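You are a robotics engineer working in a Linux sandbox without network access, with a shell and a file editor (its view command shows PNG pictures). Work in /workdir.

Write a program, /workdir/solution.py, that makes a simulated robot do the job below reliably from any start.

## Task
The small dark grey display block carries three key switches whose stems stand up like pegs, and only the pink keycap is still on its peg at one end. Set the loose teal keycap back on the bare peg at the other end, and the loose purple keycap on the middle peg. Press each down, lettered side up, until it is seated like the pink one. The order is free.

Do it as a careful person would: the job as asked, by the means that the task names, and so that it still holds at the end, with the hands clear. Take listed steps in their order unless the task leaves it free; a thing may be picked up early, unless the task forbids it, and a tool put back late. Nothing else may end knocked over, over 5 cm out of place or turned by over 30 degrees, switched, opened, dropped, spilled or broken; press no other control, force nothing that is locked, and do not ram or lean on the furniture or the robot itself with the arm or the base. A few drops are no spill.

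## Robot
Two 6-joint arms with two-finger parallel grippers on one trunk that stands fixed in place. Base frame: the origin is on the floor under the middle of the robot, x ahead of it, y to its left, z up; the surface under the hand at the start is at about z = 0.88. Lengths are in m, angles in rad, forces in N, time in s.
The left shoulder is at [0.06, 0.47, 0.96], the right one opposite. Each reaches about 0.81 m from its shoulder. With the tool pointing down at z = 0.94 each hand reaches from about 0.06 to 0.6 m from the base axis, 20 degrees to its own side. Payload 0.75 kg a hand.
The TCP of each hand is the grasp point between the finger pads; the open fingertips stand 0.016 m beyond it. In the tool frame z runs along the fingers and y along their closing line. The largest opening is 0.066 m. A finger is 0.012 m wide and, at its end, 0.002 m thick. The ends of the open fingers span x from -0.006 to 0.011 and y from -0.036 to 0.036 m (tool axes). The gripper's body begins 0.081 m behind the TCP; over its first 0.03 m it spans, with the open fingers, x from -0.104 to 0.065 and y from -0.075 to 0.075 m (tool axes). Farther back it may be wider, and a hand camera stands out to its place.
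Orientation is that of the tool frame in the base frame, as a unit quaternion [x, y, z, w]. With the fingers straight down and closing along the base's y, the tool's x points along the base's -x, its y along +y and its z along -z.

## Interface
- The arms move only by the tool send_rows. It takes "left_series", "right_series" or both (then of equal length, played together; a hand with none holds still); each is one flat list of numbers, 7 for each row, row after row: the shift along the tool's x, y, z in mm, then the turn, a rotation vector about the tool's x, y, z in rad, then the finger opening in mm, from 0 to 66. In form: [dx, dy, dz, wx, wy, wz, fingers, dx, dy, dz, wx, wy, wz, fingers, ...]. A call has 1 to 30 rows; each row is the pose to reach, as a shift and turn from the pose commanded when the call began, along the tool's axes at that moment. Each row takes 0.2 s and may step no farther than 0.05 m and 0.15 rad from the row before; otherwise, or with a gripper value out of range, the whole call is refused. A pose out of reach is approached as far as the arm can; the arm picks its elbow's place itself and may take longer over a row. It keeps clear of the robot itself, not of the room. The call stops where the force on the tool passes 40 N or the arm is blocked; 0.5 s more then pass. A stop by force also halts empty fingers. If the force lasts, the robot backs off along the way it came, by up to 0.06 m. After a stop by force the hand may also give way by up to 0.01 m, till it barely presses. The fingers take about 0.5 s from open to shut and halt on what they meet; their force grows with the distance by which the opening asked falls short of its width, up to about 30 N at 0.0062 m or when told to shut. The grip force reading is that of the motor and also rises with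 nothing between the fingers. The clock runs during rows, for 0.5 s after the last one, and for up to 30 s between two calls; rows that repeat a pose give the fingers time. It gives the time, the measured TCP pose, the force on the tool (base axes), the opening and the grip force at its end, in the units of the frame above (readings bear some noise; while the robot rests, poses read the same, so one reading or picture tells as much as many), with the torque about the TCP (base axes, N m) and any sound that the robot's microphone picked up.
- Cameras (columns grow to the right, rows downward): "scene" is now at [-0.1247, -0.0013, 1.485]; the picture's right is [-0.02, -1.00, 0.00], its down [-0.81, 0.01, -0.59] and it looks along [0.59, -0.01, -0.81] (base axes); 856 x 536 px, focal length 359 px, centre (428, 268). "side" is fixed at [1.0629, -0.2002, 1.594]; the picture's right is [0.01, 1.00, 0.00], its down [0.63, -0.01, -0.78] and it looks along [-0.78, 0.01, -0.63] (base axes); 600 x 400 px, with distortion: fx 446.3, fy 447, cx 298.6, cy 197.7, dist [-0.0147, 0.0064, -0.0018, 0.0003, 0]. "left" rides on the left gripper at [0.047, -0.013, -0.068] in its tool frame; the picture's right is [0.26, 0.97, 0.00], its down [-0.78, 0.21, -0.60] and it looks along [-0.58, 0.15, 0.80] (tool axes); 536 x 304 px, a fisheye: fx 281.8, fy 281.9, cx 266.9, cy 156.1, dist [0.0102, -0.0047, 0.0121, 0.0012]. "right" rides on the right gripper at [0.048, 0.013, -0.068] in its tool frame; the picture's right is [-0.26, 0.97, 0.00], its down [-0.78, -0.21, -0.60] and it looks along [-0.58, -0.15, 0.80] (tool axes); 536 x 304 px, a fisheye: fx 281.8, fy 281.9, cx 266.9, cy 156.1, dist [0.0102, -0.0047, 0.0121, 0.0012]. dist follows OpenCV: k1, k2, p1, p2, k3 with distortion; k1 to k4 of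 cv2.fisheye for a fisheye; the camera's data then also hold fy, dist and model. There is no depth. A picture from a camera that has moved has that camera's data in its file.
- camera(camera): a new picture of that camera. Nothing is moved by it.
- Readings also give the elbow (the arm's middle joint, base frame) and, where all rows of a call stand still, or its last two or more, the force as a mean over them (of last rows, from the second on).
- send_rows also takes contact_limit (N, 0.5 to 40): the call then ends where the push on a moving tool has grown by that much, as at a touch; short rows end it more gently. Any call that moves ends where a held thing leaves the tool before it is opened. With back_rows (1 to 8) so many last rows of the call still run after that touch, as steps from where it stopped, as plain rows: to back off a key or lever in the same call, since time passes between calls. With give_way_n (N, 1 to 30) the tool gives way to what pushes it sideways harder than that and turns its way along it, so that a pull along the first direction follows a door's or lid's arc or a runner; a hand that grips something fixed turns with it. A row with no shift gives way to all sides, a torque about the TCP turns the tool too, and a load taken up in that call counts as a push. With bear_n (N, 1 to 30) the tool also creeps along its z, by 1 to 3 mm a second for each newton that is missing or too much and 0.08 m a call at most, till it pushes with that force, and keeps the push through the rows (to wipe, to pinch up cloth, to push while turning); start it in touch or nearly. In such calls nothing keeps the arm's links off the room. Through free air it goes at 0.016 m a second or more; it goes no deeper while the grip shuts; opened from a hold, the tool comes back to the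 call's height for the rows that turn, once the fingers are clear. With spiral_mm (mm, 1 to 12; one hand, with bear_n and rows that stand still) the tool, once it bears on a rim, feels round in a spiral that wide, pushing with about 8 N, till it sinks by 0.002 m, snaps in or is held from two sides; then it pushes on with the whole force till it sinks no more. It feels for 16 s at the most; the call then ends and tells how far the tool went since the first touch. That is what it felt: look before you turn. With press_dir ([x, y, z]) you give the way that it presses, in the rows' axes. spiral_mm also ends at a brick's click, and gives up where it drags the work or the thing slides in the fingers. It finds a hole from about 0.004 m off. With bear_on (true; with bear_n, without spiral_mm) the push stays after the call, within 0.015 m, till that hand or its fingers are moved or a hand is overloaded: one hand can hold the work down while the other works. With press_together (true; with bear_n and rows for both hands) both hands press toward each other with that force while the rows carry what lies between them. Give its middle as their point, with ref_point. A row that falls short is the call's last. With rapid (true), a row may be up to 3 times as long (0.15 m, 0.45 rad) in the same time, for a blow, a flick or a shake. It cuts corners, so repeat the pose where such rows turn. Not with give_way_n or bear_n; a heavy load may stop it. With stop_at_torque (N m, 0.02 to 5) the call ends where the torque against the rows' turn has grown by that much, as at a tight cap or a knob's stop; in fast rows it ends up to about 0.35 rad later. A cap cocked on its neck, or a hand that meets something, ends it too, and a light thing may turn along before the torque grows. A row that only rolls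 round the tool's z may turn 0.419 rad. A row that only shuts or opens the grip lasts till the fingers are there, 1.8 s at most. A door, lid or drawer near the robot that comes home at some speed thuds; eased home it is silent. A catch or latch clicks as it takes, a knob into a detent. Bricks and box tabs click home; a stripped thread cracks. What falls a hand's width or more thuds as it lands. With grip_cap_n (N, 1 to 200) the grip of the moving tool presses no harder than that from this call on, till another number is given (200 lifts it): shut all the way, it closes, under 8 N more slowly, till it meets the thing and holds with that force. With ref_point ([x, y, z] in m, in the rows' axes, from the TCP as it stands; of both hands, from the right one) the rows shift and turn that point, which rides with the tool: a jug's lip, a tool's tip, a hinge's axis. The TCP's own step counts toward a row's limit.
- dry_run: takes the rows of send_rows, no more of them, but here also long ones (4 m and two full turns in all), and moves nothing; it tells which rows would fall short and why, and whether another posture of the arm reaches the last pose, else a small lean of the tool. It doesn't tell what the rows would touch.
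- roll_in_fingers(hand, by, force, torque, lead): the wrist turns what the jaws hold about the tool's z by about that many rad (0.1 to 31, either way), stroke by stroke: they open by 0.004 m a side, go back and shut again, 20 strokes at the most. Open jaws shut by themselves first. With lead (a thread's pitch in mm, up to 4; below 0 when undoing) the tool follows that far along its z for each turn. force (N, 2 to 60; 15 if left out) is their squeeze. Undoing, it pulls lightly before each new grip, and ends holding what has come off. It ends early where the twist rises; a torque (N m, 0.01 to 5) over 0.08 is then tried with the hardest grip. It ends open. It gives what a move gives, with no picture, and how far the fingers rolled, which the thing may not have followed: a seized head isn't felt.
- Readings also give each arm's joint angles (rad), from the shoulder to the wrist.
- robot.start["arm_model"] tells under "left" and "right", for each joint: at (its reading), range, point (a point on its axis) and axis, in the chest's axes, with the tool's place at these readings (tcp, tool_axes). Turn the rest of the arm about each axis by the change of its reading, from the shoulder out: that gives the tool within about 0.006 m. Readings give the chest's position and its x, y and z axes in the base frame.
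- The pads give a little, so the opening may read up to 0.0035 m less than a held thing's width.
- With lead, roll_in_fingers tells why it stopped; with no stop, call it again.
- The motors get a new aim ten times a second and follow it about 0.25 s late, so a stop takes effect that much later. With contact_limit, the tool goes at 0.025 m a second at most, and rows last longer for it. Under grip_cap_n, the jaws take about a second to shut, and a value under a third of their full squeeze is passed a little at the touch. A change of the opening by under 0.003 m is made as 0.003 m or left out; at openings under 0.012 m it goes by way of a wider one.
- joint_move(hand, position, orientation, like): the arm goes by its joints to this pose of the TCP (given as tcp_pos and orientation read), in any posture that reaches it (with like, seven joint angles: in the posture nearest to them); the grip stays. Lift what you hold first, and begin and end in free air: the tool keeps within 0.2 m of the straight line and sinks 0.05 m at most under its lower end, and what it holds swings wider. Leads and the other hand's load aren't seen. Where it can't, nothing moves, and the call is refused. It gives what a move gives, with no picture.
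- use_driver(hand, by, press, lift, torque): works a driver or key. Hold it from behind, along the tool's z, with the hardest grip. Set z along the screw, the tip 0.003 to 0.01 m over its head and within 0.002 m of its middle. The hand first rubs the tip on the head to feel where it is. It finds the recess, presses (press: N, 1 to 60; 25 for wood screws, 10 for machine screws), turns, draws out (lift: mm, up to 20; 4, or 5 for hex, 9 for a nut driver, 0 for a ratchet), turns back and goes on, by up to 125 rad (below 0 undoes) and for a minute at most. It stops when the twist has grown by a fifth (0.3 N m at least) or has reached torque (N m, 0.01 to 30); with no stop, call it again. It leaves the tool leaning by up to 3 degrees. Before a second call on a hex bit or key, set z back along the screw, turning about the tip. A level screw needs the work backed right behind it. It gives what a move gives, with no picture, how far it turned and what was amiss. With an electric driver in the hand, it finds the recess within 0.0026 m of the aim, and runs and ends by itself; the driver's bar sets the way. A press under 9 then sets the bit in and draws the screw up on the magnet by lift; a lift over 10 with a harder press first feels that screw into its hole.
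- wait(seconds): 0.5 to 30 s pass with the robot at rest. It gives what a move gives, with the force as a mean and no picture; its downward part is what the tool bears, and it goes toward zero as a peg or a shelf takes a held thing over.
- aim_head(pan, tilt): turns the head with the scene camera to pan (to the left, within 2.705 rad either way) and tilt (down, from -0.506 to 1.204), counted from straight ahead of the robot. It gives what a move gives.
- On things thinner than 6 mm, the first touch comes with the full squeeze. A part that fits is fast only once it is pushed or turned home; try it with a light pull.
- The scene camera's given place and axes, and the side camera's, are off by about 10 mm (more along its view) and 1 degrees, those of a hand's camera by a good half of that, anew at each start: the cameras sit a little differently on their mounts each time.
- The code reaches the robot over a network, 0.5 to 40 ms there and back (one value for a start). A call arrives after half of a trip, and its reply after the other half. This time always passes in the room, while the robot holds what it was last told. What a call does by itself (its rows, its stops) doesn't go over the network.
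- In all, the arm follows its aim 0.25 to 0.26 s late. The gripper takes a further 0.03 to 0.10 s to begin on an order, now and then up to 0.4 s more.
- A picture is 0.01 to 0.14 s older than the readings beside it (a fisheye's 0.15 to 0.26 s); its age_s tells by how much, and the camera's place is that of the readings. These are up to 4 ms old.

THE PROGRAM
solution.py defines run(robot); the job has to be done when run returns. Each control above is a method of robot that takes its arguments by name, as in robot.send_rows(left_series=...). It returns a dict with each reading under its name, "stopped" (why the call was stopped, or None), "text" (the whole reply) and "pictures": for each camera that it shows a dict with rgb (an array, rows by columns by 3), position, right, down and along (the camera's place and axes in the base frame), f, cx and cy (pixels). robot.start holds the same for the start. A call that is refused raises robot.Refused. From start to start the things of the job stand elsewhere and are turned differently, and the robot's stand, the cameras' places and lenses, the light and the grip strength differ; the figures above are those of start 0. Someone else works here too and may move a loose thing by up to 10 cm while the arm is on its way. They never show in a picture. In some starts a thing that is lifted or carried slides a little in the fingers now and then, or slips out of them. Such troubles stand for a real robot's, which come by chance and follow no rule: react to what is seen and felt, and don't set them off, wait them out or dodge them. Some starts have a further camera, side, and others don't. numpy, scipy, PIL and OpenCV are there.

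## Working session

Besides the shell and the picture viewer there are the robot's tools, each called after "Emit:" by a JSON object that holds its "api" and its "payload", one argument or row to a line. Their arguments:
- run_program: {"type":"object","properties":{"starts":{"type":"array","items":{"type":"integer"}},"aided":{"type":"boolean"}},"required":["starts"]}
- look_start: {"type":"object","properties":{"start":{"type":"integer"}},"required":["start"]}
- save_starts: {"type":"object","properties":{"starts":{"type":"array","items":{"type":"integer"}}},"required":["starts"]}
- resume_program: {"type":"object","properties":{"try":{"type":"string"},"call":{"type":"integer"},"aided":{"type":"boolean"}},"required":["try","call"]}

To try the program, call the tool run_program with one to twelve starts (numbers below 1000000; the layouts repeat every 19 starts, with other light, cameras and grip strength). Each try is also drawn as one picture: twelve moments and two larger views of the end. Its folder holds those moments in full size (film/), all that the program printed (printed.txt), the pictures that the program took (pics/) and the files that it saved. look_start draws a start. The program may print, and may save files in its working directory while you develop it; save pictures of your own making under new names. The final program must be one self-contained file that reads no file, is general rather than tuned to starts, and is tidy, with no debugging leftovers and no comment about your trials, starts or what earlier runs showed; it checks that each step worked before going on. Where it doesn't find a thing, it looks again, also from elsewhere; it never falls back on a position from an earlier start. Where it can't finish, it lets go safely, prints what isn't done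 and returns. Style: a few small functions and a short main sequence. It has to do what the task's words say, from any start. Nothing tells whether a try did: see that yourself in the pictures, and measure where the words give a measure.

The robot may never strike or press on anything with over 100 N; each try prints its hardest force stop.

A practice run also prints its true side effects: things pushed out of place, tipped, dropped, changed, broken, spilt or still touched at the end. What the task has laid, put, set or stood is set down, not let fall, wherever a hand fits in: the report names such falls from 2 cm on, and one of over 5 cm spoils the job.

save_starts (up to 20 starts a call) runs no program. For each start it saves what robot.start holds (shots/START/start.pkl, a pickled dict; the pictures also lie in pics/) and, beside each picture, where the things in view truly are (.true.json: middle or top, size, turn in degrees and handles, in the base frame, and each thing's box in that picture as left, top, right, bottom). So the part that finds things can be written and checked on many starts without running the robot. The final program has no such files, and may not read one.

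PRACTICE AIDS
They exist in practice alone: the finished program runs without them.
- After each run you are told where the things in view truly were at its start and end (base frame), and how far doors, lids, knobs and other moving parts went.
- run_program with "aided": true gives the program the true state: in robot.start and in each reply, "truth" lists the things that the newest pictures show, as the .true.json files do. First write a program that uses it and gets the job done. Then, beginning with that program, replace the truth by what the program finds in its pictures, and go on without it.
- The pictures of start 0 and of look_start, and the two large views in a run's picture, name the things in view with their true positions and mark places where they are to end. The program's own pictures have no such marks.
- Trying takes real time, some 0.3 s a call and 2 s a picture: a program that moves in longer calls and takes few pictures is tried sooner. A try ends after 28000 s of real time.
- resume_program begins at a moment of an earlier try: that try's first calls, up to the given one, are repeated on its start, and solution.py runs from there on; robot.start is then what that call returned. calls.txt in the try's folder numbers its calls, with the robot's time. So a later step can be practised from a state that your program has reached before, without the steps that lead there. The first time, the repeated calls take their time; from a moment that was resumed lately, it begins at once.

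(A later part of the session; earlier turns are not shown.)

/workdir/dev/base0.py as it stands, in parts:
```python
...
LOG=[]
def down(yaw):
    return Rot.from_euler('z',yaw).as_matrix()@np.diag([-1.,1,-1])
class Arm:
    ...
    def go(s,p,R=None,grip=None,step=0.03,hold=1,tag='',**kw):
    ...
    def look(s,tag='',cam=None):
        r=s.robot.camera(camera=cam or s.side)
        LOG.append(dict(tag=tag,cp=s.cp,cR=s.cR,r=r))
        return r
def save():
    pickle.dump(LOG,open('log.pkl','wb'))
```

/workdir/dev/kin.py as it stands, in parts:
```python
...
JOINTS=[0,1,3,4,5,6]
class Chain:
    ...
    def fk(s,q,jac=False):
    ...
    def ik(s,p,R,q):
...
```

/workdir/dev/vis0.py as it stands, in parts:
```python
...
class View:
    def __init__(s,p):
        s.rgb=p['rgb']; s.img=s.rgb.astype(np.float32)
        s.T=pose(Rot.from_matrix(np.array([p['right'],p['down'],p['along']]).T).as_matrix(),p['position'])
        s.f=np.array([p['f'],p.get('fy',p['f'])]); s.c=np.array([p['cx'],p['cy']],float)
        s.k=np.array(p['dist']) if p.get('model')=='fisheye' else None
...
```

```bash
cd /workdir; cat > dev/vis.py <<'E'
import cv2
import numpy as np
from numpy.linalg import inv, norm
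from scipy.spatial.transform import Rotation

MM, DEG = 1e-3, np.pi / 180


def pose(R=np.eye(3), t=(0, 0, 0)):
    T = np.eye(4)
    T[:3, :3], T[:3, 3] = R, t
    return T


def shift(x=0.0, y=0.0, z=0.0):
    return pose(t=(x, y, z))


def turn(x=0.0, y=0.0, z=0.0):
    return pose(Rotation.from_rotvec([x, y, z]).as_matrix())


def from_vector(v):
    return pose(Rotation.from_rotvec(v[3:]).as_matrix(), v[:3])


def to_vector(T):
    return np.r_[T[:3, 3], Rotation.from_matrix(T[:3, :3]).as_rotvec()]


def apply(T, points):
    return np.asarray(points) @ T[:3, :3].T + T[:3, 3]


def unit(v):
    return v / np.maximum(norm(v, axis=-1, keepdims=True), 1e-12)


def sample(image, uv, kind=cv2.INTER_LINEAR):
    flat = uv.reshape(-1, uv.shape[-2], 2).astype(np.float32)
    parts = [cv2.remap(image, f[..., 0], f[..., 1], kind, borderMode=cv2.BORDER_REPLICATE)
             for f in np.array_split(flat, len(flat) // 30000 + 1)]
    return np.concatenate(parts).reshape(uv.shape[:-1] + image.shape[2:])


class Solid:
    """A convex body given by stacked rectangles: (z, x from, x to, y from, y to) in mm."""

    def __init__(self, kind, rings):
        self.kind, top = kind, len(rings) - 1
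        self.corners = MM * np.array([[x, y, z] for z, x0, x1, y0, y1 in rings
                                      for x, y in ((x1, y1), (x0, y1), (x0, y0), (x1, y0))])
        c = self.corners
        faces = [(4 * r + i, 4 * r + (i + 1) % 4, 4 * r + i + 4) for r in range(top) for i in range(4)]
        faces += [(0, 2, 1), (4 * top, 4 * top + 1, 4 * top + 2)]
        self.normals = unit(np.array([np.cross(c[j] - c[i], c[k] - c[i]) for i, j, k in faces]))
        self.normals *= np.sign(np.sum(self.normals * (c[[f[0] for f in faces]] - c.mean(0)), 1))[:, None]
        self.levels = np.sum(self.normals * c[[f[0] for f in faces]], 1)
        self.middles = np.array([c[np.abs(c @ n - d) < 1e-7].mean(0) for n, d in zip(self.normals, self.levels)])
        self.edges = [(4 * r + i, 4 * r + (i + 1) % 4, 4 * r + i - 4 if r else 4 * top,
                       4 * r + i if r < top else 4 * top + 1) for r in range(top + 1) for i in range(4)]
        self.edges += [(4 * r + i, 4 * r + i + 4, 4 * r + i, 4 * r + (i - 1) % 4)
                       for r in range(top) for i in range(4)]

    def hides(self, eye, points, margin=0.7 * MM):
        slope = (points - eye) @ self.normals.T
        t = (self.levels + margin - self.normals @ eye) / np.where(slope == 0, 1e-12, slope)
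        enter, leave = np.where(slope < 0, t, -np.inf).max(1), np.where(slope > 0, t, np.inf).min(1)
        return (enter < leave) & (enter < 1) & (leave > 0)


def tower(kind, x, *levels):
    return Solid(kind, [(z, x - w / 2, x + w / 2, -w / 2, w / 2) for z, w in levels])


def fingers(opening):
    half = opening / MM / 2
    return [Solid('finger', [(15.1, -0.1, 9.5, s * half, s * (half + 1.7)),
                             (-45.0, -22.0, 21.6, s * (half + 6.0), s * (half + 28.0))]) for s in (-1, 1)]


class View:
    """A picture with its lens model."""

    def __init__(self, picture):
        self.image = picture['rgb'].astype(np.float32)
        axes = np.array([picture['right'], picture['down'], picture['along']]).T
        self.pose = pose(Rotation.from_matrix(axes).as_matrix(), picture['position'])
        self.focal = np.array([picture['f'], picture.get('fy', picture['f'])])
        self.centre = np.array([picture['cx'], picture['cy']])
        self.fisheye = picture['dist'] if picture.get('model') == 'fisheye' else None
        self.blockers = []

    def bend(self, angle):
        if self.fisheye is None:
            return np.tan(np.minimum(angle, 1.5))
        return angle * np.polyval([*self.fisheye[::-1], 1], angle ** 2)

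    def project(self, points):
        angle = np.arctan2(norm(points[..., :2], axis=-1, keepdims=True), points[..., 2:])
        return unit(points[..., :2]) * self.bend(angle) * self.focal + self.centre

    def ray(self, uv):
        m = (np.asarray(uv) - self.centre) / self.focal
        angles = np.linspace(0, 1.4, 700)
        angle = np.interp(norm(m, axis=-1, keepdims=True), self.bend(angles), angles)
        return np.concatenate([unit(m) * np.sin(angle), np.cos(angle)], -1)

    def shows(self, points):
        """Which of these points (camera frame) lie in the picture and behind nothing known."""
        uv = self.project(points)
        seen = (uv > 3).all(-1) & (uv < np.array(self.image.shape[1::-1]) - 4).all(-1)
        for T, solid in self.blockers:
            seen &= ~solid.hides(inv(T)[:3, 3], apply(inv(T), points))
        return seen


def outline(view, T, solids, inner):
    """Points on the visible edges: per edge its solid, points, direction and the side that is outside."""
    eye, found = inv(T)[:3, 3], []
    for solid in solids:
        if solid.kind == 'stem':
            continue
        front = solid.normals @ eye > solid.levels
        for number, (i, j, f, g) in enumerate(solid.edges):
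            rim = front[f] != front[g]
            if not (rim or (inner and front[f] and solid.kind != 'block')) or (solid.kind == 'block' and number < 4):
                continue
            a, b = solid.corners[i], solid.corners[j]
            ends = view.project(apply(T, [a, b]))
            length = norm(ends[1] - ends[0])
            if length < 7:
                continue
            t = np.linspace(2.5 / length, 1 - 2.5 / length, int((length - 5) / 2) + 1)
            points = a + t[:, None] * (b - a)
            seen = view.shows(apply(T, points))
            for other in solids:
                if other is not solid and other.kind != 'block':
                    seen &= ~other.hides(eye, points)
            middle = view.project(apply(T, np.array([(a + b) / 2, solid.middles[f], solid.middles[g],
                                                     solid.corners.mean(0)])))
            across = (middle[1:] - middle[0]) @ unit((ends[1] - ends[0])[::-1] * [-1, 1])
            if seen.sum() > 1 and (rim or np.abs(across[:2]).min() > 1.6):
                found.append((solid, points[seen], unit(b - a), -np.sign(across[2]) * rim, number, t[seen]))
    return found


def find_edge(view, T, points, direction, reach, polarity, image):
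    """Where a straight edge truly lies in the picture: points, normals, contrast."""
    uv = view.project(apply(T, points))
    along = unit(view.project(apply(T, points + 0.1 * MM * direction)) - uv)
    normal = along[:, ::-1] * [-1, 1]
    offsets = np.arange(-reach - 1.75, reach + 1.76, 0.25)
    grid = uv[:, None] + offsets[:, None] * normal[:, None]
    profile = sum(sample(image, grid + w * along[:, None], cv2.INTER_CUBIC) for w in (-0.5, 0.5)) / 2
    profile = profile.reshape(len(uv), len(offsets), -1)
    slope, offsets = profile[:, 6:] - profile[:, :-6], offsets[3:-3]
    strength = norm(slope, axis=2)
    if polarity:
        strength *= slope.sum(2) * polarity > 0
    rows, last = np.arange(len(uv)), len(offsets) - 1
    ends = np.arange(4, last - 3, 1 + int(reach > 2))
    a, b = [e.ravel() for e in np.meshgrid(ends, ends)]
    near = np.abs(a - b) <= 2 + 0.6 * norm(uv[-1] - uv[0])
    lines = np.round(a[near, None] + (b - a)[near, None] * np.linspace(0, 1, len(uv))).astype(int)
    line = lines[np.argmax((np.sqrt(strength[rows, lines]) * np.exp(-0.2 * (offsets[lines] / reach) ** 2)).sum(1))]
    window = np.abs(np.arange(last + 1) - line[:, None]) <= 3
    k = np.argmax(strength * window, 1).clip(1, last - 1)
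    before, peak, after = strength[rows, k - 1], strength[rows, k], strength[rows, k + 1]
    fine = 0.125 * (before - after) / np.minimum(before - 2 * peak + after, -1e-6)
    peak = peak * (peak >= before) * (peak >= after)
    return uv + (offsets[k] + fine.clip(-0.25, 0.25))[:, None] * normal, normal, peak


def adjust(view, T, prior, spread, points, targets, normals, weights, scale):
    """Robust least squares of a pose on edge points, held by a prior pose."""
    x = to_vector(inv(prior) @ T)

    def errors(x):
        return np.sum((view.project(apply(prior @ from_vector(x), points)) - targets) * normals, 1)

    for _ in range(5):
        e = errors(x)
        J = np.array([(errors(x + d) - e) / 1e-6 for d in 1e-6 * np.eye(6)]).T
        w = weights / (1 + (e / scale) ** 2) / max(scale, 0.6) ** 2
        H = J.T @ (w[:, None] * J) + np.diag(spread ** -2.0)
        x = x - np.linalg.solve(H, J.T @ (w * e) + x / spread ** 2)
    return prior @ from_vector(x), errors(x), H


POLARITY = {'block': 1, 'housing': -1}


def observe(view, T, solids, reach, image=None):
    parts = []
    for solid, points, direction, outside, number, t in outline(view, T, solids, reach <= 2):
        polarity = outside * (POLARITY.get(solid.kind, 0) if image is None else -1)
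        uv, normal, peak = find_edge(view, T, points, direction, reach, polarity,
                                     view.image if image is None else image)
        weight = peak ** 2 / (peak ** 2 + 12 ** 2) * (0.4 if solid.kind == 'block' else 1)
        parts.append((points, uv, normal, weight, np.full(len(t), solids.index(solid)), np.full(len(t), number), t))
    return [np.concatenate(p) for p in zip(*parts)]


def fit(view, T, solids, spread, reaches, image=None, prior=None):
    """Refines the pose T (body to camera) on the body's edges; gives it with the share of edge points that agree."""
    prior = T if prior is None else prior
    for reach in reaches:
        seen = observe(view, T, solids, reach, image)
        if not seen or len(seen[0]) < 12:
            return T, 0.0
        T, errors, H = adjust(view, T, prior, np.asarray(spread), *seen[:4], max(0.35, reach / 4))
    return T, np.mean((np.abs(errors) < 0.7) & (seen[3] > 0.1))
E
cat > dev/dbg.py <<'E'
from vis import *
def draw(view,T,solids,scale=3,img=None,col=(255,255,0)):
    if img is None: img=cv2.resize(view.image.astype(np.uint8),None,fx=scale,fy=scale,interpolation=cv2.INTER_CUBIC)
    for e in outline(view,T,solids,True):
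        for p in (view.project(apply(T,e[1]))+0.5)*scale-0.5: cv2.circle(img,tuple(np.round(p*16).astype(int)),12,col,-1,cv2.LINE_AA,4)
    return img
def grid(ims,cols,out='/tmp/m.png'):
    ims=list(ims)+[np.zeros_like(ims[0])]*(-len(ims)%cols)
    cv2.imwrite(out,np.vstack([np.hstack(ims[i:i+cols]) for i in range(0,len(ims),cols)])[...,::-1])
E
cat > dev/geom2.py <<'E'
import sys; sys.path.insert(0,'dev')
from vis import *
from dbg import *
import pickle
from scipy.optimize import least_squares
np.set_printoptions(precision=2,suppress=True,linewidth=200)
L=[l for l in pickle.load(open('runs/003_start1/log.pkl','rb')) if l['r'].get('pictures')]
L2=[l for l in pickle.load(open('runs/002_start1/log.pkl','rb')) if l['r'].get('pictures')]
W=shift(0.319,0.061,0.88)@turn(z=-79*DEG); WC=shift(.4,.15,.88)@turn(z=-90*DEG)
names='H bw bl ch hb ht h0 h1 cz cH cb ct'.split()
g0=np.array([15,40,100,1.2,14.6,10.8,15.6,21.4,26.5,8.6,18,12.8])
def model(g,what):
    H,bw,bl,c,hb,ht,h0,h1,cz,cH,cb,ct=g
    if what=='cap': return [tower('cap',0,(0,cb),(cH,ct))]
    return [Solid('block',[(0,-bl/2,bl/2,-bw/2,bw/2),(H-c,-bl/2,bl/2,-bw/2,bw/2),(H,c-bl/2,bl/2-c,c-bw/2,bw/2-c)])]+[tower('housing',x,(h0,hb),(h1,ht)) for x in(-32,0,32)]+[tower('cap',32,(cz,cb),(cz+cH,ct))]+[tower('stem',x,(h1,6),(h1+4.4,4)) for x in (-32,0)]
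views=[];Ts=[];what=[]
st=pickle.load(open('shots/1/start.pkl','rb')); M=inv(pose(Rotation.from_quat(st['left_orientation']).as_matrix(),st['left_tcp_pos']))@View(st['pictures']['left']).pose
Mt=shift(-.0085,.001,.006)@M
for n,l in enumerate(L+L2[2:3]+L2[7:9]+L2[10:]):
    v=View(l['r']['pictures']['left']); v.blockers=[(inv(Mt),f) for f in fingers(.066)]
    w='blk' if n<9 or n>14 else 'cap'
    hsv=cv2.cvtColor(v.image.astype(np.uint8),cv2.COLOR_RGB2HSV).astype(int)
    pink=((hsv[...,0]>160)&(hsv[...,0]<176)&(hsv[...,1]>60)&(hsv[...,2]>70))
    red=(((hsv[...,0]>176)|(hsv[...,0]<4))&(hsv[...,1]>140)&(hsv[...,2]>70))
    teal=(abs(hsv[...,0]-88)<10)&(hsv[...,1]>90)
    T=inv(v.pose@inv(M)@Mt)@(W if w=='blk' else WC); uv=[]
    P=np.array([[.032,0,.031],[-.032,0,.023]] if w=='blk' else [[0,0,.004]])
    for m,p in zip((pink,red) if w=='blk' else (teal,),P):
        k,lab,s,c=cv2.connectedComponentsWithStats(m.astype(np.uint8)); near=norm(c[1:]-v.project(apply(T,p)),axis=1)<45
        uv.append(c[1+np.argmax(s[1:,4]*near)])
    r=least_squares(lambda x:np.r_[(v.project(apply(T@from_vector(x),P))-uv).ravel()/3,x[:3]/.005,x[3:]/.02],np.zeros(6))
    T,q=fit(v,T@from_vector(r.x),model(g0,w),[.01]*3+[.05]*3,(8,6,4,3,2,1.5)); print(n,w,round(q,2),end='; ')
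    if q>.5: views.append(v);Ts.append(T);what.append(w)
g=g0.copy(); sc=np.array([1e-3]*3+[.01]*3)
for reach in (2,2,1.5,1.5):
    Ms=[observe(v,T,model(g,w),reach) for v,T,w in zip(views,Ts,what)]
    def res(x):
        S={w:model(g+x[:len(g)],w) for w in ('blk','cap')}; out=[]
        C={w:[(s.corners,np.array(s.edges)) for s in S[w]] for w in S}
        for i,(v,T,w,(_,u,n,wt,k,e,t)) in enumerate(zip(views,Ts,what,Ms)):
            P=np.zeros((len(k),3))
            for kk in set(k):
                c,E=C[w][kk]; m=k==kk; P[m]=c[E[e[m],0]]*(1-t[m,None])+c[E[e[m],1]]*t[m,None]
            out.append(np.sum((v.project(apply(T@from_vector(x[len(g)+6*i:][:6]*sc),P))-u)*n,1)*np.sqrt(wt))
        return np.r_[np.concatenate(out),(g+x[:len(g)]-g0)*np.r_[10,[0.3]*11]]
    r=least_squares(res,np.zeros(len(g)+6*len(views)),loss='cauchy',f_scale=.4,max_nfev=10)
    Ts=[T@from_vector(r.x[len(g)+6*i:][:6]*sc) for i,T in enumerate(Ts)]
    g=g+r.x[:len(g)]
    print(reach,dict(zip(names,np.round(g,2).tolist())),np.median(np.abs(r.fun)))
ims=[]
for v,T,w in zip(views,Ts,what):
    Wd=W if w=='blk' else WC
    E=v.pose@inv(M)@Mt@T@inv(Wd); print(w,(apply(E,Wd[:3,3])-Wd[:3,3])*1000,to_vector(E)[3:]/DEG,fit(v,T,model(g,w),[.01]*3+[.05]*3,(1.5,))[1].round(2))
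    ims.append(draw(v,T,model(g,w),3)[:500,3*150:3*390])
grid([ims[i] for i in (0,3,4,9,10,11)],2)
E
time python3 dev/geom2.py
```

```text
0 blk 0.88; 1 blk 0.73; 2 blk 0.23; 3 blk 0.57; 4 blk 0.69; 5 blk 0.72; 6 blk 0.64; 7 blk 0.94; 8 blk 0.91; 9 cap 0.79; 10 cap 0.92; 11 cap 0.73; 12 cap 0.91; 13 cap 0.82; 14 cap 0.86; 15 blk 0.87; 16 blk 0.88; 17 blk 0.53; 2 {'H': 15.0, 'bw': 38.98, 'bl': 98.74, 'ch': -0.0, 'hb': 14.93, 'ht': 10.66, 'h0': 16.28, 'h1': 21.88, 'cz': 26.36, 'cH': 8.83, 'cb': 17.66, 'ct': 12.68} 0.18298797786658821
2 {'H': 15.0, 'bw': 38.93, 'bl': 98.68, 'ch': -0.19, 'hb': 14.92, 'ht': 10.67, 'h0': 16.38, 'h1': 21.99, 'cz': 26.44, 'cH': 8.85, 'cb': 17.63, 'ct': 12.68} 0.18486834481972036
1.5 {'H': 15.0, 'bw': 38.93, 'bl': 98.67, 'ch': -0.2, 'hb': 14.92, 'ht': 10.67, 'h0': 16.36, 'h1': 21.97, 'cz': 26.43, 'cH': 8.85, 'cb': 17.65, 'ct': 12.68} 0.18349951297430978
1.5 {'H': 15.0, 'bw': 38.93, 'bl': 98.67, 'ch': -0.2, 'hb': 14.92, 'ht': 10.67, 'h0': 16.36, 'h1': 21.98, 'cz': 26.43, 'cH': 8.85, 'cb': 17.65, 'ct': 12.68} 0.18261006163049376
blk [ 4.32  3.73 -3.08] [ 1.56 -1.09  0.58] 0.9
blk [ 5.64 -1.47  2.87] [ 0.64 -1.48  0.29] 0.83
blk [ 2.44 -2.03 -0.14] [ 1.73 -1.01  0.01] 0.64
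blk [ 5.47  0.35 -4.49] [0.93 1.73 0.01] 0.76
blk [-0.79 -2.34 -7.68] [ 1.24  1.23 -0.2 ] 0.75
blk [ 2.89 -0.06 -6.81] [1.25 1.94 0.21] 0.7
blk [ 3.31  2.65 -1.5 ] [ 0.97 -1.    0.57] 0.96
blk [ 0.58  3.91 -3.92] [ 1.29 -0.35  0.32] 0.77
cap [ 3.37  3.21 -1.82] [2.17 0.29 0.47] 0.87
cap [ 3.25 -2.81  4.06] [ 0.66 -0.32  0.21] 0.94
cap [ 2.19 -4.11 -2.82] [ 1.59  1.51 -2.47] 0.85
cap [ 4.46  2.58 -1.73] [ 1.96  0.2  -0.12] 0.93
cap [ 2.34 -1.47 -6.68] [ 1.91  1.56 -1.39] 0.8
cap [ 3.53  3.73 -1.64] [2.51 1.22 0.99] 0.92
blk [ 4.9   3.45 -2.94] [ 1.42 -1.01  0.87] 0.92
blk [ 4.39  3.22 -2.02] [ 1.38 -1.04  0.72] 0.95
blk [ 5.05  1.15 -3.23] [0.64 2.09 0.31] 0.75
real	0m24.482s
user	0m30.554s
sys	0m0.376s
```

View /tmp/m.png

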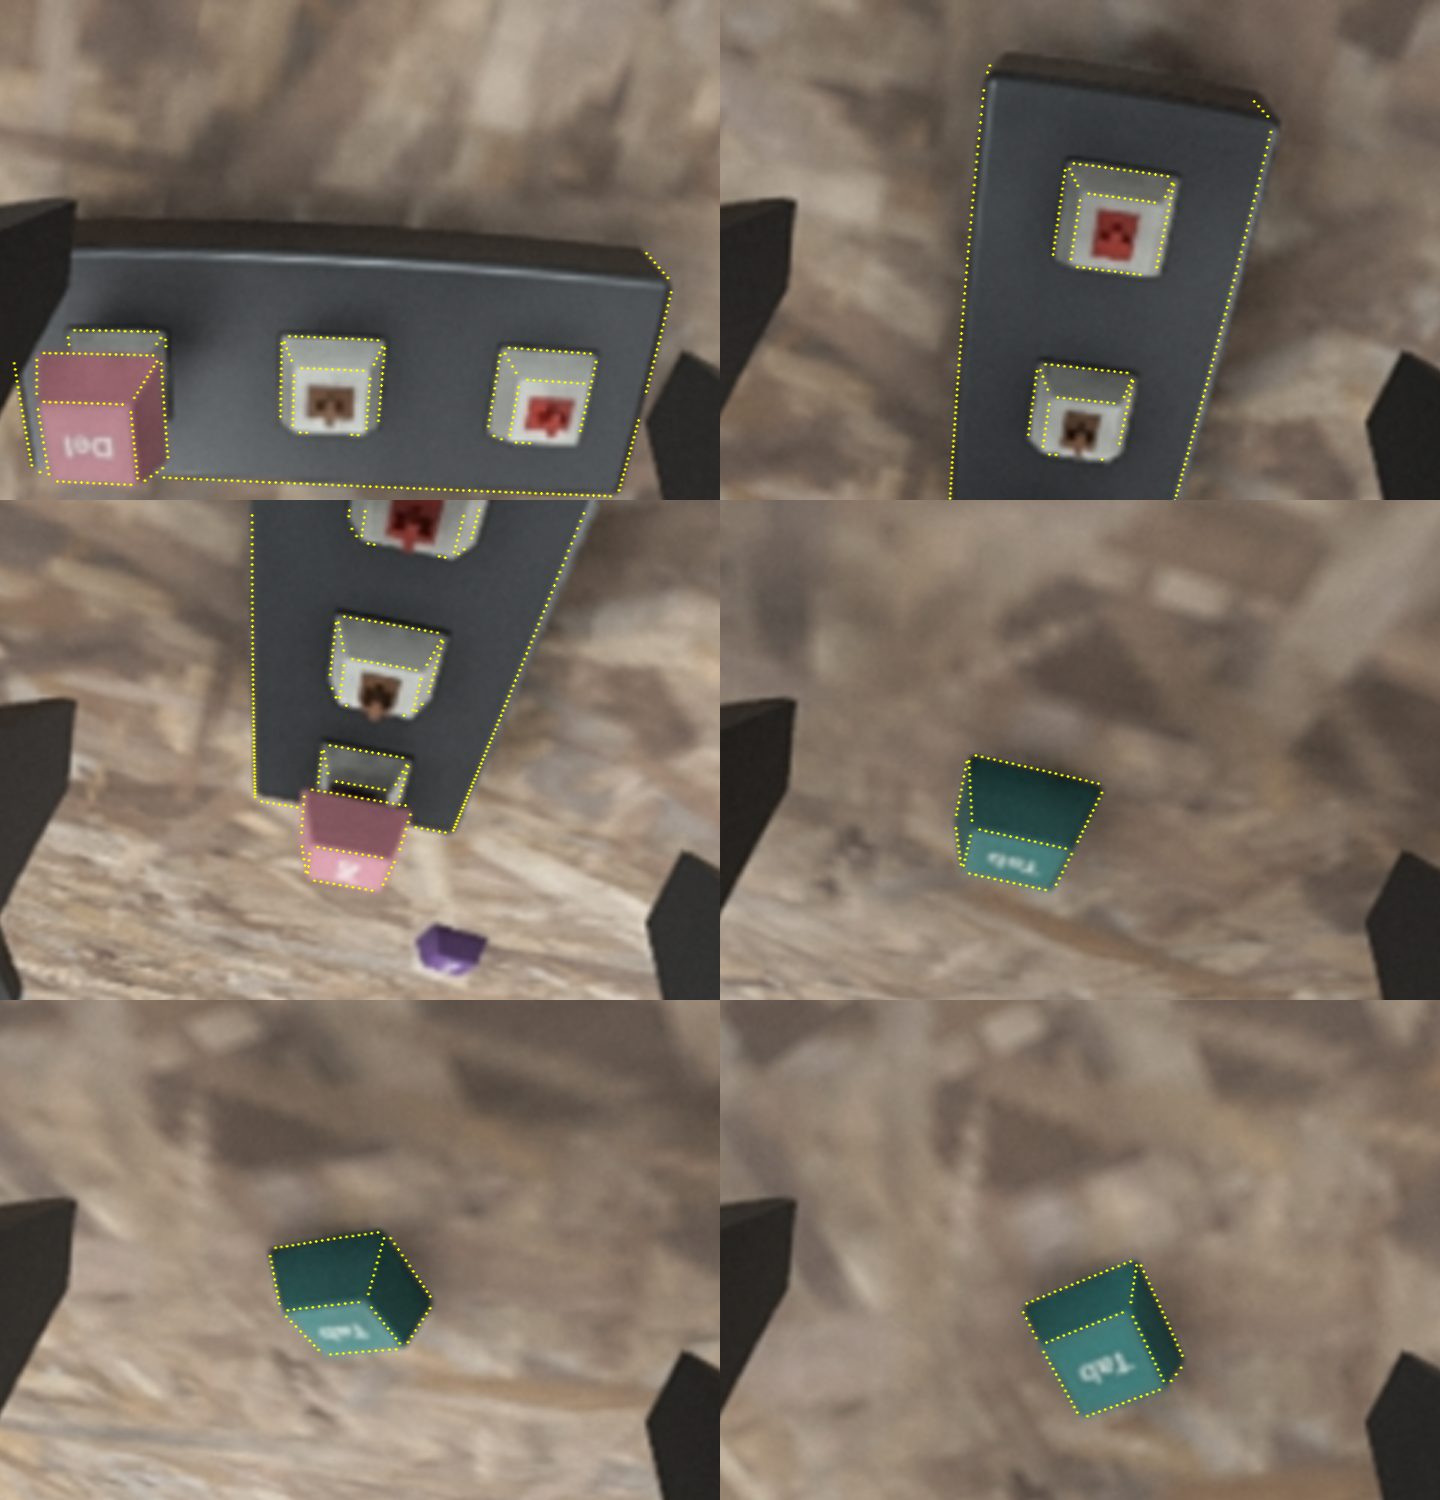

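```bash
cd /workdir; cat > dev/e5.py <<'E'
def run(robot):
    o=Arm(robot,'right'); o.go([0.3,-0.35,1.1])
    a=Arm(robot,'left'); c=Chain(robot.start,'left')
    a.go([0.31,0.075,0.975],down(-1.2),grip=24)
    def goq(q,tag,**k):
        p,R=c.fk(q); a.go(p,R,tag=tag,**k); LOG[-1]['qc']=q.copy()
    mid=np.array([-1,-11,0,2,-2,-2])/1000; half=np.array([3,15,6,3,5,4])/1000
    for j in range(6):
        q0=c.ik(a.p,a.R,np.array(a.r['left_joint angles'])[JOINTS])+mid
        goq(q0,'mid%d'%j); a.look('mid%d'%j)
        for k in range(20):
            q=q0.copy(); q[j]+=half[j]*.5+k*(0.0012 if j!=1 else .002); goq(q,'j%d'%j,hold=0)
        a.look('end%d'%j)
        top=q.copy(); top[j]-=half[j]*1.5
        for k in range(20):
            q=top.copy(); q[j]-=k*(0.0012 if j!=1 else .002); goq(q,'r%d'%j,hold=0)
        a.look('back%d'%j)
    save()
E
cat dev/base0.py dev/kin.py dev/e5.py > solution.py
```

```text
(no output)
```

Emit:
{"api": "run_program", "payload": {
  "starts": [1]
}}

```text
start 1: the program ran to its end; ended at 185 s after 266 calls; force stops 0; side effects: none; picture: runs/006_start1/film.png
truly, at the start (base frame, m): keycap display block middle [0.319, 0.061, 0.893], turned -79.0 degrees; keycap middle [0.325, 0.03, 0.911], turned -79.0 degrees; keycap middle [0.38, -0.07, 0.884], turned -90.0 degrees; keycap middle [0.4, 0.15, 0.884], turned -90.0 degrees; divider strip middle [0.65, 0.193, 0.881], turned -91.0 degrees; red test key middle [0.55, -0.386, 0.915], slid to -0.0 (shut 0.0, open 0.004)
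truly, at the end (base frame, m): keycap display block middle [0.319, 0.061, 0.893], turned -79.0 degrees; keycap middle [0.325, 0.03, 0.911], turned -79.0 degrees; keycap middle [0.4, 0.15, 0.884], turned -90.0 degrees; keycap middle [0.38, -0.07, 0.884], turned -90.0 degrees; red test key middle [0.55, -0.386, 0.915], slid to -0.0 (shut 0.0, open 0.004); yellow test key middle [0.55, -0.41, 0.915], slid to -0.0 (shut 0.0, open 0.004); green test key middle [0.55, -0.434, 0.915], slid to -0.0 (shut 0.0, open 0.004); blue test key middle [0.55, -0.458, 0.915], slid to -0.0 (shut 0.0, open 0.004); key tester middle [0.58, -0.43, 0.894], turned -90.0 degrees; key tester switch middle [0.598, -0.474, 0.908], turned to 9.0 degrees (shut 9.0, open -9.0); red-stem key switch middle [0.547, -0.565, 0.892], turned -66.0 degrees; number-pad switch plate middle [0.7, 0.044, 0.881], turned -89.0 degrees; brown-stem key switch middle [0.547, -0.598, 0.892], turned -96.0 degrees; divider strip middle [0.65, 0.193, 0.881], turned -91.0 degrees; red-stem key switch middle [0.584, -0.562, 0.892], turned -91.0 degrees; switch tray middle [0.565, -0.6, 0.889], turned -88.0 degrees
truly, parts that move: red test key slides from 0 (shut) to 4 (open) mm: -0 at the start, -0 to -0 on the way, -0 at the end; blue test key slides from 0 (shut) to 4 (open) mm: -0 at the start, -0 to -0 on the way, -0 at the end; yellow test key slides from 0 (shut) to 4 (open) mm: -0 at the start, -0 to -0 on the way, -0 at the end; green test key slides from 0 (shut) to 4 (open) mm: -0 at the start, -0 to -0 on the way, -0 at the end; key tester switch turns from 9 (shut) to -9 (open) degrees: 9 at the start, 9 to 9 on the way, 9 at the end
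```

```bash
cd /workdir; cat > dev/a5.py <<'E'
import sys; sys.path.insert(0,'dev')
from kin import *
import pickle
np.set_printoptions(precision=1,suppress=True,linewidth=250)
st=pickle.load(open('shots/1/start.pkl','rb'))
L=pickle.load(open('runs/006_start1/log.pkl','rb'))
c=Chain(st,'left')
for j in range(6):
    ref=[l for l in L if l['tag']=='mid%d'%j][0]; p0=np.array(ref['r']['left_tcp_pos']); q0=np.array(ref['r']['left_joint angles'])[JOINTS]
    J=c.fk(q0,True)[2]; v=J[:3,j]
    for t in 'jr':
        S=[l for l in L if l['tag']==t+str(j)]
        d=np.array([l['r']['left_tcp_pos']-p0 for l in S])*1000
        if j<5:
            u=v/np.linalg.norm(v); print(t,j,'mm/step %.2f'%(np.linalg.norm(v)*(1.2 if j!=1 else 2)),'along',np.diff(np.r_[0 if t=='j' else last,d@u]),'off',np.linalg.norm(d-np.outer(d@u,u),axis=1).max().round(1)); last=(d@u)[-1]
        lead=np.array([l['qc'][j]-np.array(l['r']['left_joint angles'])[JOINTS][j] for l in S])*1000
        print('     lead',lead.round().astype(int))
A=[];F=[];Mo=[]
for l in L+pickle.load(open('runs/005_start1/log.pkl','rb')):
    if 'qc' in l:
        q=np.array(l['r']['left_joint angles'])[JOINTS]; J=c.fk(q,True)[2]
        A.append(np.r_[l['qc']-q,1]); F.append(np.r_[J[:3].T@l['r']['left_ft_force'],J[3:].T@l['r']['left_moment']])
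A=np.array(A);F=np.array(F); K=np.linalg.lstsq(A,F,rcond=None)[0]; print(K.T); print((A@K-F).std(0).round(2).tolist())
E
python3 dev/a5.py
```

```text
j 0 mm/step 0.56 along [-0.2 -0.   0.1  1.4  0.1  0.1  0.5  0.5  0.6  0.1  0.4  1.3  0.1  1.   0.1  1.6  0.   0.1  0.7  0.4] off 1.5
     lead [1 2 3 1 2 3 2 3 4 5 4 3 4 3 4 3 4 3 5 4]
r 0 mm/step 0.56 along [ 0.   0.  -0.1 -0.1 -1.1 -0.1 -0.7 -0.6  0.  -0.8 -0.4 -0.9 -0.6  0.1 -1.  -0.6  0.  -0.1 -1.2 -0.1] off 2.2
     lead [-1 -2 -3 -4 -2 -3 -4 -3 -4 -5 -4 -3 -2 -3 -4 -5 -4 -5 -4 -6]
j 1 mm/step 0.93 along [-0.2  0.1 -0.1  0.   0.1  0.3  0.1  0.2  0.2  4.2  0.   0.6  0.   0.2  0.5  3.   0.3  0.   0.2  0.3] off 1.2
     lead [-2  0  2  4  6  8  8 10 12  5  7  8 10 12 12  9  9 11 13 15]
r 1 mm/step 0.93 along [ 0.1 -0.2 -0.1 -0.1 -0.1 -0.2 -0.2 -0.2 -0.2 -0.2 -0.1 -0.2 -0.8 -0.3 -0.6 -0.4 -1.4 -1.3 -1.3 -1.4] off 1.0
     lead [ -8 -10 -12 -14 -16 -18 -20 -22 -22 -24 -26 -28 -29 -31 -31 -33 -31 -32 -30 -29]
j 2 mm/step 0.46 along [-0.1 -0.1  0.  -0.1  0.1  1.1  0.8  0.1  2.2  0.   0.   0.1  1.4  0.   0.   0.5  0.2  1.4  0.   0.5] off 0.7
     lead [ 3  4  5  5  6  4  3  2 -1  0  1  0 -2  0  1  0  1 -3 -1  0]
r 2 mm/step 0.46 along [-0.2 -1.5 -0.4 -0.6 -0.1 -0.1 -0.2 -0.2 -1.3 -0.2 -1.4 -1.5 -0.2 -0.4 -0.2 -0.4 -0.2 -0.3 -0.3 -0.2] off 1.4
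     lead [ -8  -5  -5  -6  -7  -8  -8 -10  -7  -8  -4   2   0  -1  -2  -1  -2  -4  -4  -5]
j 3 mm/step 0.24 along [ 0.  -0.   0.   0.6  0.1  0.   0.   0.   1.   0.1  0.   0.   0.6 -0.1 -0.1  1.9  0.1 -0.  -0.2  0. ] off 0.9
     lead [3 4 5 4 5 6 7 8 6 7 8 9 7 7 8 2 1 2 4 5]
r 3 mm/step 0.24 along [-0.1  0.  -0.5 -0.1 -0.9  0.   0.   0.   0.  -1.1 -0.1  0.  -0.1 -0.7 -0.1  0.   0.  -0.  -0.9 -0.1] off 1.4
     lead [ 0 -1 -2 -3  2  0 -1 -2 -3  1 -1 -2 -3 -1  0 -2 -3 -4  0 -1]
j 4 mm/step 0.24 along [-0.   0.   0.1 -0.   0.   0.1  0.1  0.1  0.   1.   0.   1.6 -0.1 -0.1 -0.  -0.1 -0.   0.1  0.1  1.2] off 2.0
     lead [-1  1  2  3  4  5  6  8  9  4  5 -2  0  1  2  3  2  4  5 -1]
r 4 mm/step 0.24 along [-0.2  0.1 -0.1 -0.1 -0.2 -1.3 -0.1  0.  -0.1  0.   0.  -0.1 -1.4  0.  -0.1  0.  -0.  -0.4 -0.1 -2. ] off 2.8
     lead [ -9 -10 -11 -12 -13  -8  -9 -10 -11 -12 -14 -15  -9 -10 -11 -11 -12 -12 -13  -3]
     lead [ 0  1  3  4  5  6  5  5  6  7  8  9 11  4  5  2  3  5  6  7]
     lead [ 1  0 -1 -3 -4 -5 -1 -2 -4 -5 -6 -7 -1 -3 -4 -5 -6  0 -2 -3]
[[-103.3   -1.3   -1.4  -37.6   -5.8   10.9   -0. ]
 [  31.3  -86.1 -142.3  -49.9 -112.6  -75.    -0.4]
 [  50.5   18.  -268.3  -86.9 -302.4 -159.9   -0.2]
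 [ -43.5   -0.5   -1.   -15.7   -3.1    4.2   -0. ]
 [  24.1   58.9 -141.3  -44.8 -184.7  -91.     0.1]
 [  -0.    -0.     0.     0.     0.1    0.    -0. ]
 [   2.4   -0.3   -0.4    3.4    1.4    4.9   -0. ]
 [ -26.7   12.4  -14.1    4.5  -18.3   19.6    0. ]
 [ -26.7   12.4  -14.1    4.5  -18.3   19.6    0. ]
 [  -3.2    0.5    1.2   -8.3   -1.7   -6.3    0. ]
 [ -26.7   12.4  -14.1    4.5  -18.3   19.6    0. ]
 [  -2.3    0.2    0.4   -3.4   -1.3   -5.    -0. ]]
[0.26, 1.08, 2.0, 0.11, 1.07, 0.0, 0.03, 0.29, 0.29, 0.05, 0.29, 0.03]
```

```bash
cd /workdir; python3 - <<'E'
s=open('dev/vis.py').read()
s=s.replace("""        self.blockers = []

""","""        self.blockers = []
        logs = np.log(cv2.GaussianBlur(self.image, (0, 0), 0.7) + 5)
        tint, light = logs[..., [0, 2]] - logs[..., [1]], logs.mean(2)
        warmth = tint[..., 0] - tint[..., 1]
        lit = light > np.percentile(light, 50)
        bench = lit & (warmth > np.percentile(warmth[lit], 30))
        self.tint = (tint - np.median(tint[bench], 0) + BENCH_TINT) @ np.array([1, 1j])
        self.light = light - np.median(light[bench])
        self.maps = {}

    def map(self, name):
        \"\"\"How much each pixel looks like a cap's colour, the dark block, a pale housing or the bench.\"\"\"
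        if name not in self.maps:
            warmth = (self.tint * np.exp(40j * DEG)).real
            if name in HUES:
                hue, width, least = HUES[name]
                off = np.abs(np.angle(self.tint * np.exp(-1j * hue * DEG))) / DEG
                m = ramp(off, width, width - 10) * ramp(np.abs(self.tint), 0.6 * least, least) * ramp(self.light, -1.7, -1.4)
            elif name == 'dark':
                m = ramp(warmth, 0.12, 0.03) * ramp(self.light, -0.1, -0.4)
            elif name == 'pale':
                m = ramp(np.abs(self.tint), 0.25, 0.12) * ramp(self.light, -0.35, 0.05)
            else:
                m = ramp(warmth, 0.03, 0.12)
            self.maps[name] = m.astype(np.float32)
        return self.maps[name]

""")
s=s.replace("""MM, DEG = 1e-3, np.pi / 180
""","""MM, DEG = 1e-3, np.pi / 180
BENCH_TINT = (0.14, -0.12)
HUES = {'teal': (180, 30, 0.35), 'purple': (60, 24, 0.35), 'pink': (12, 22, 0.24)}
""")
s=s.replace("""def sample(""","""def ramp(x, none, full):
    return np.clip((x - none) / (full - none), 0, 1)


def sample(""")
open('dev/vis.py','w').write(s)
E
cat > dev/maps.py <<'E'
import sys; sys.path.insert(0,'dev')
from dbg import *
import pickle
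def show(v):
    o=np.zeros(v.image.shape)
    for n,c in (('bench',(50,30,0)),('dark',(0,0,160)),('pale',(200,200,200)),('teal',(0,255,255)),('purple',(160,0,255)),('pink',(255,60,60))):
        m=v.map(n)[...,None]; o=o*(1-m)+m*np.array(c)
    return o.astype(np.uint8)
if __name__=='__main__':
    ims=[]
    for i in (2,3,4,6,8):
        s=pickle.load(open(f'shots/{i}/start.pkl','rb'))
        v=View(s['pictures']['scene']); ims.append(show(v)[100:404,160:696])
        v=View(s['pictures']['right']); ims.append(show(v))
    L=[l for l in pickle.load(open('runs/003_start1/log.pkl','rb')) if l['r'].get('pictures')]
    for k in (0,1,4,7,10): ims.append(show(View(L[k]['r']['pictures']['left'])))
    grid(ims,3)
E
python3 dev/maps.py
```

```text
(no output)
```

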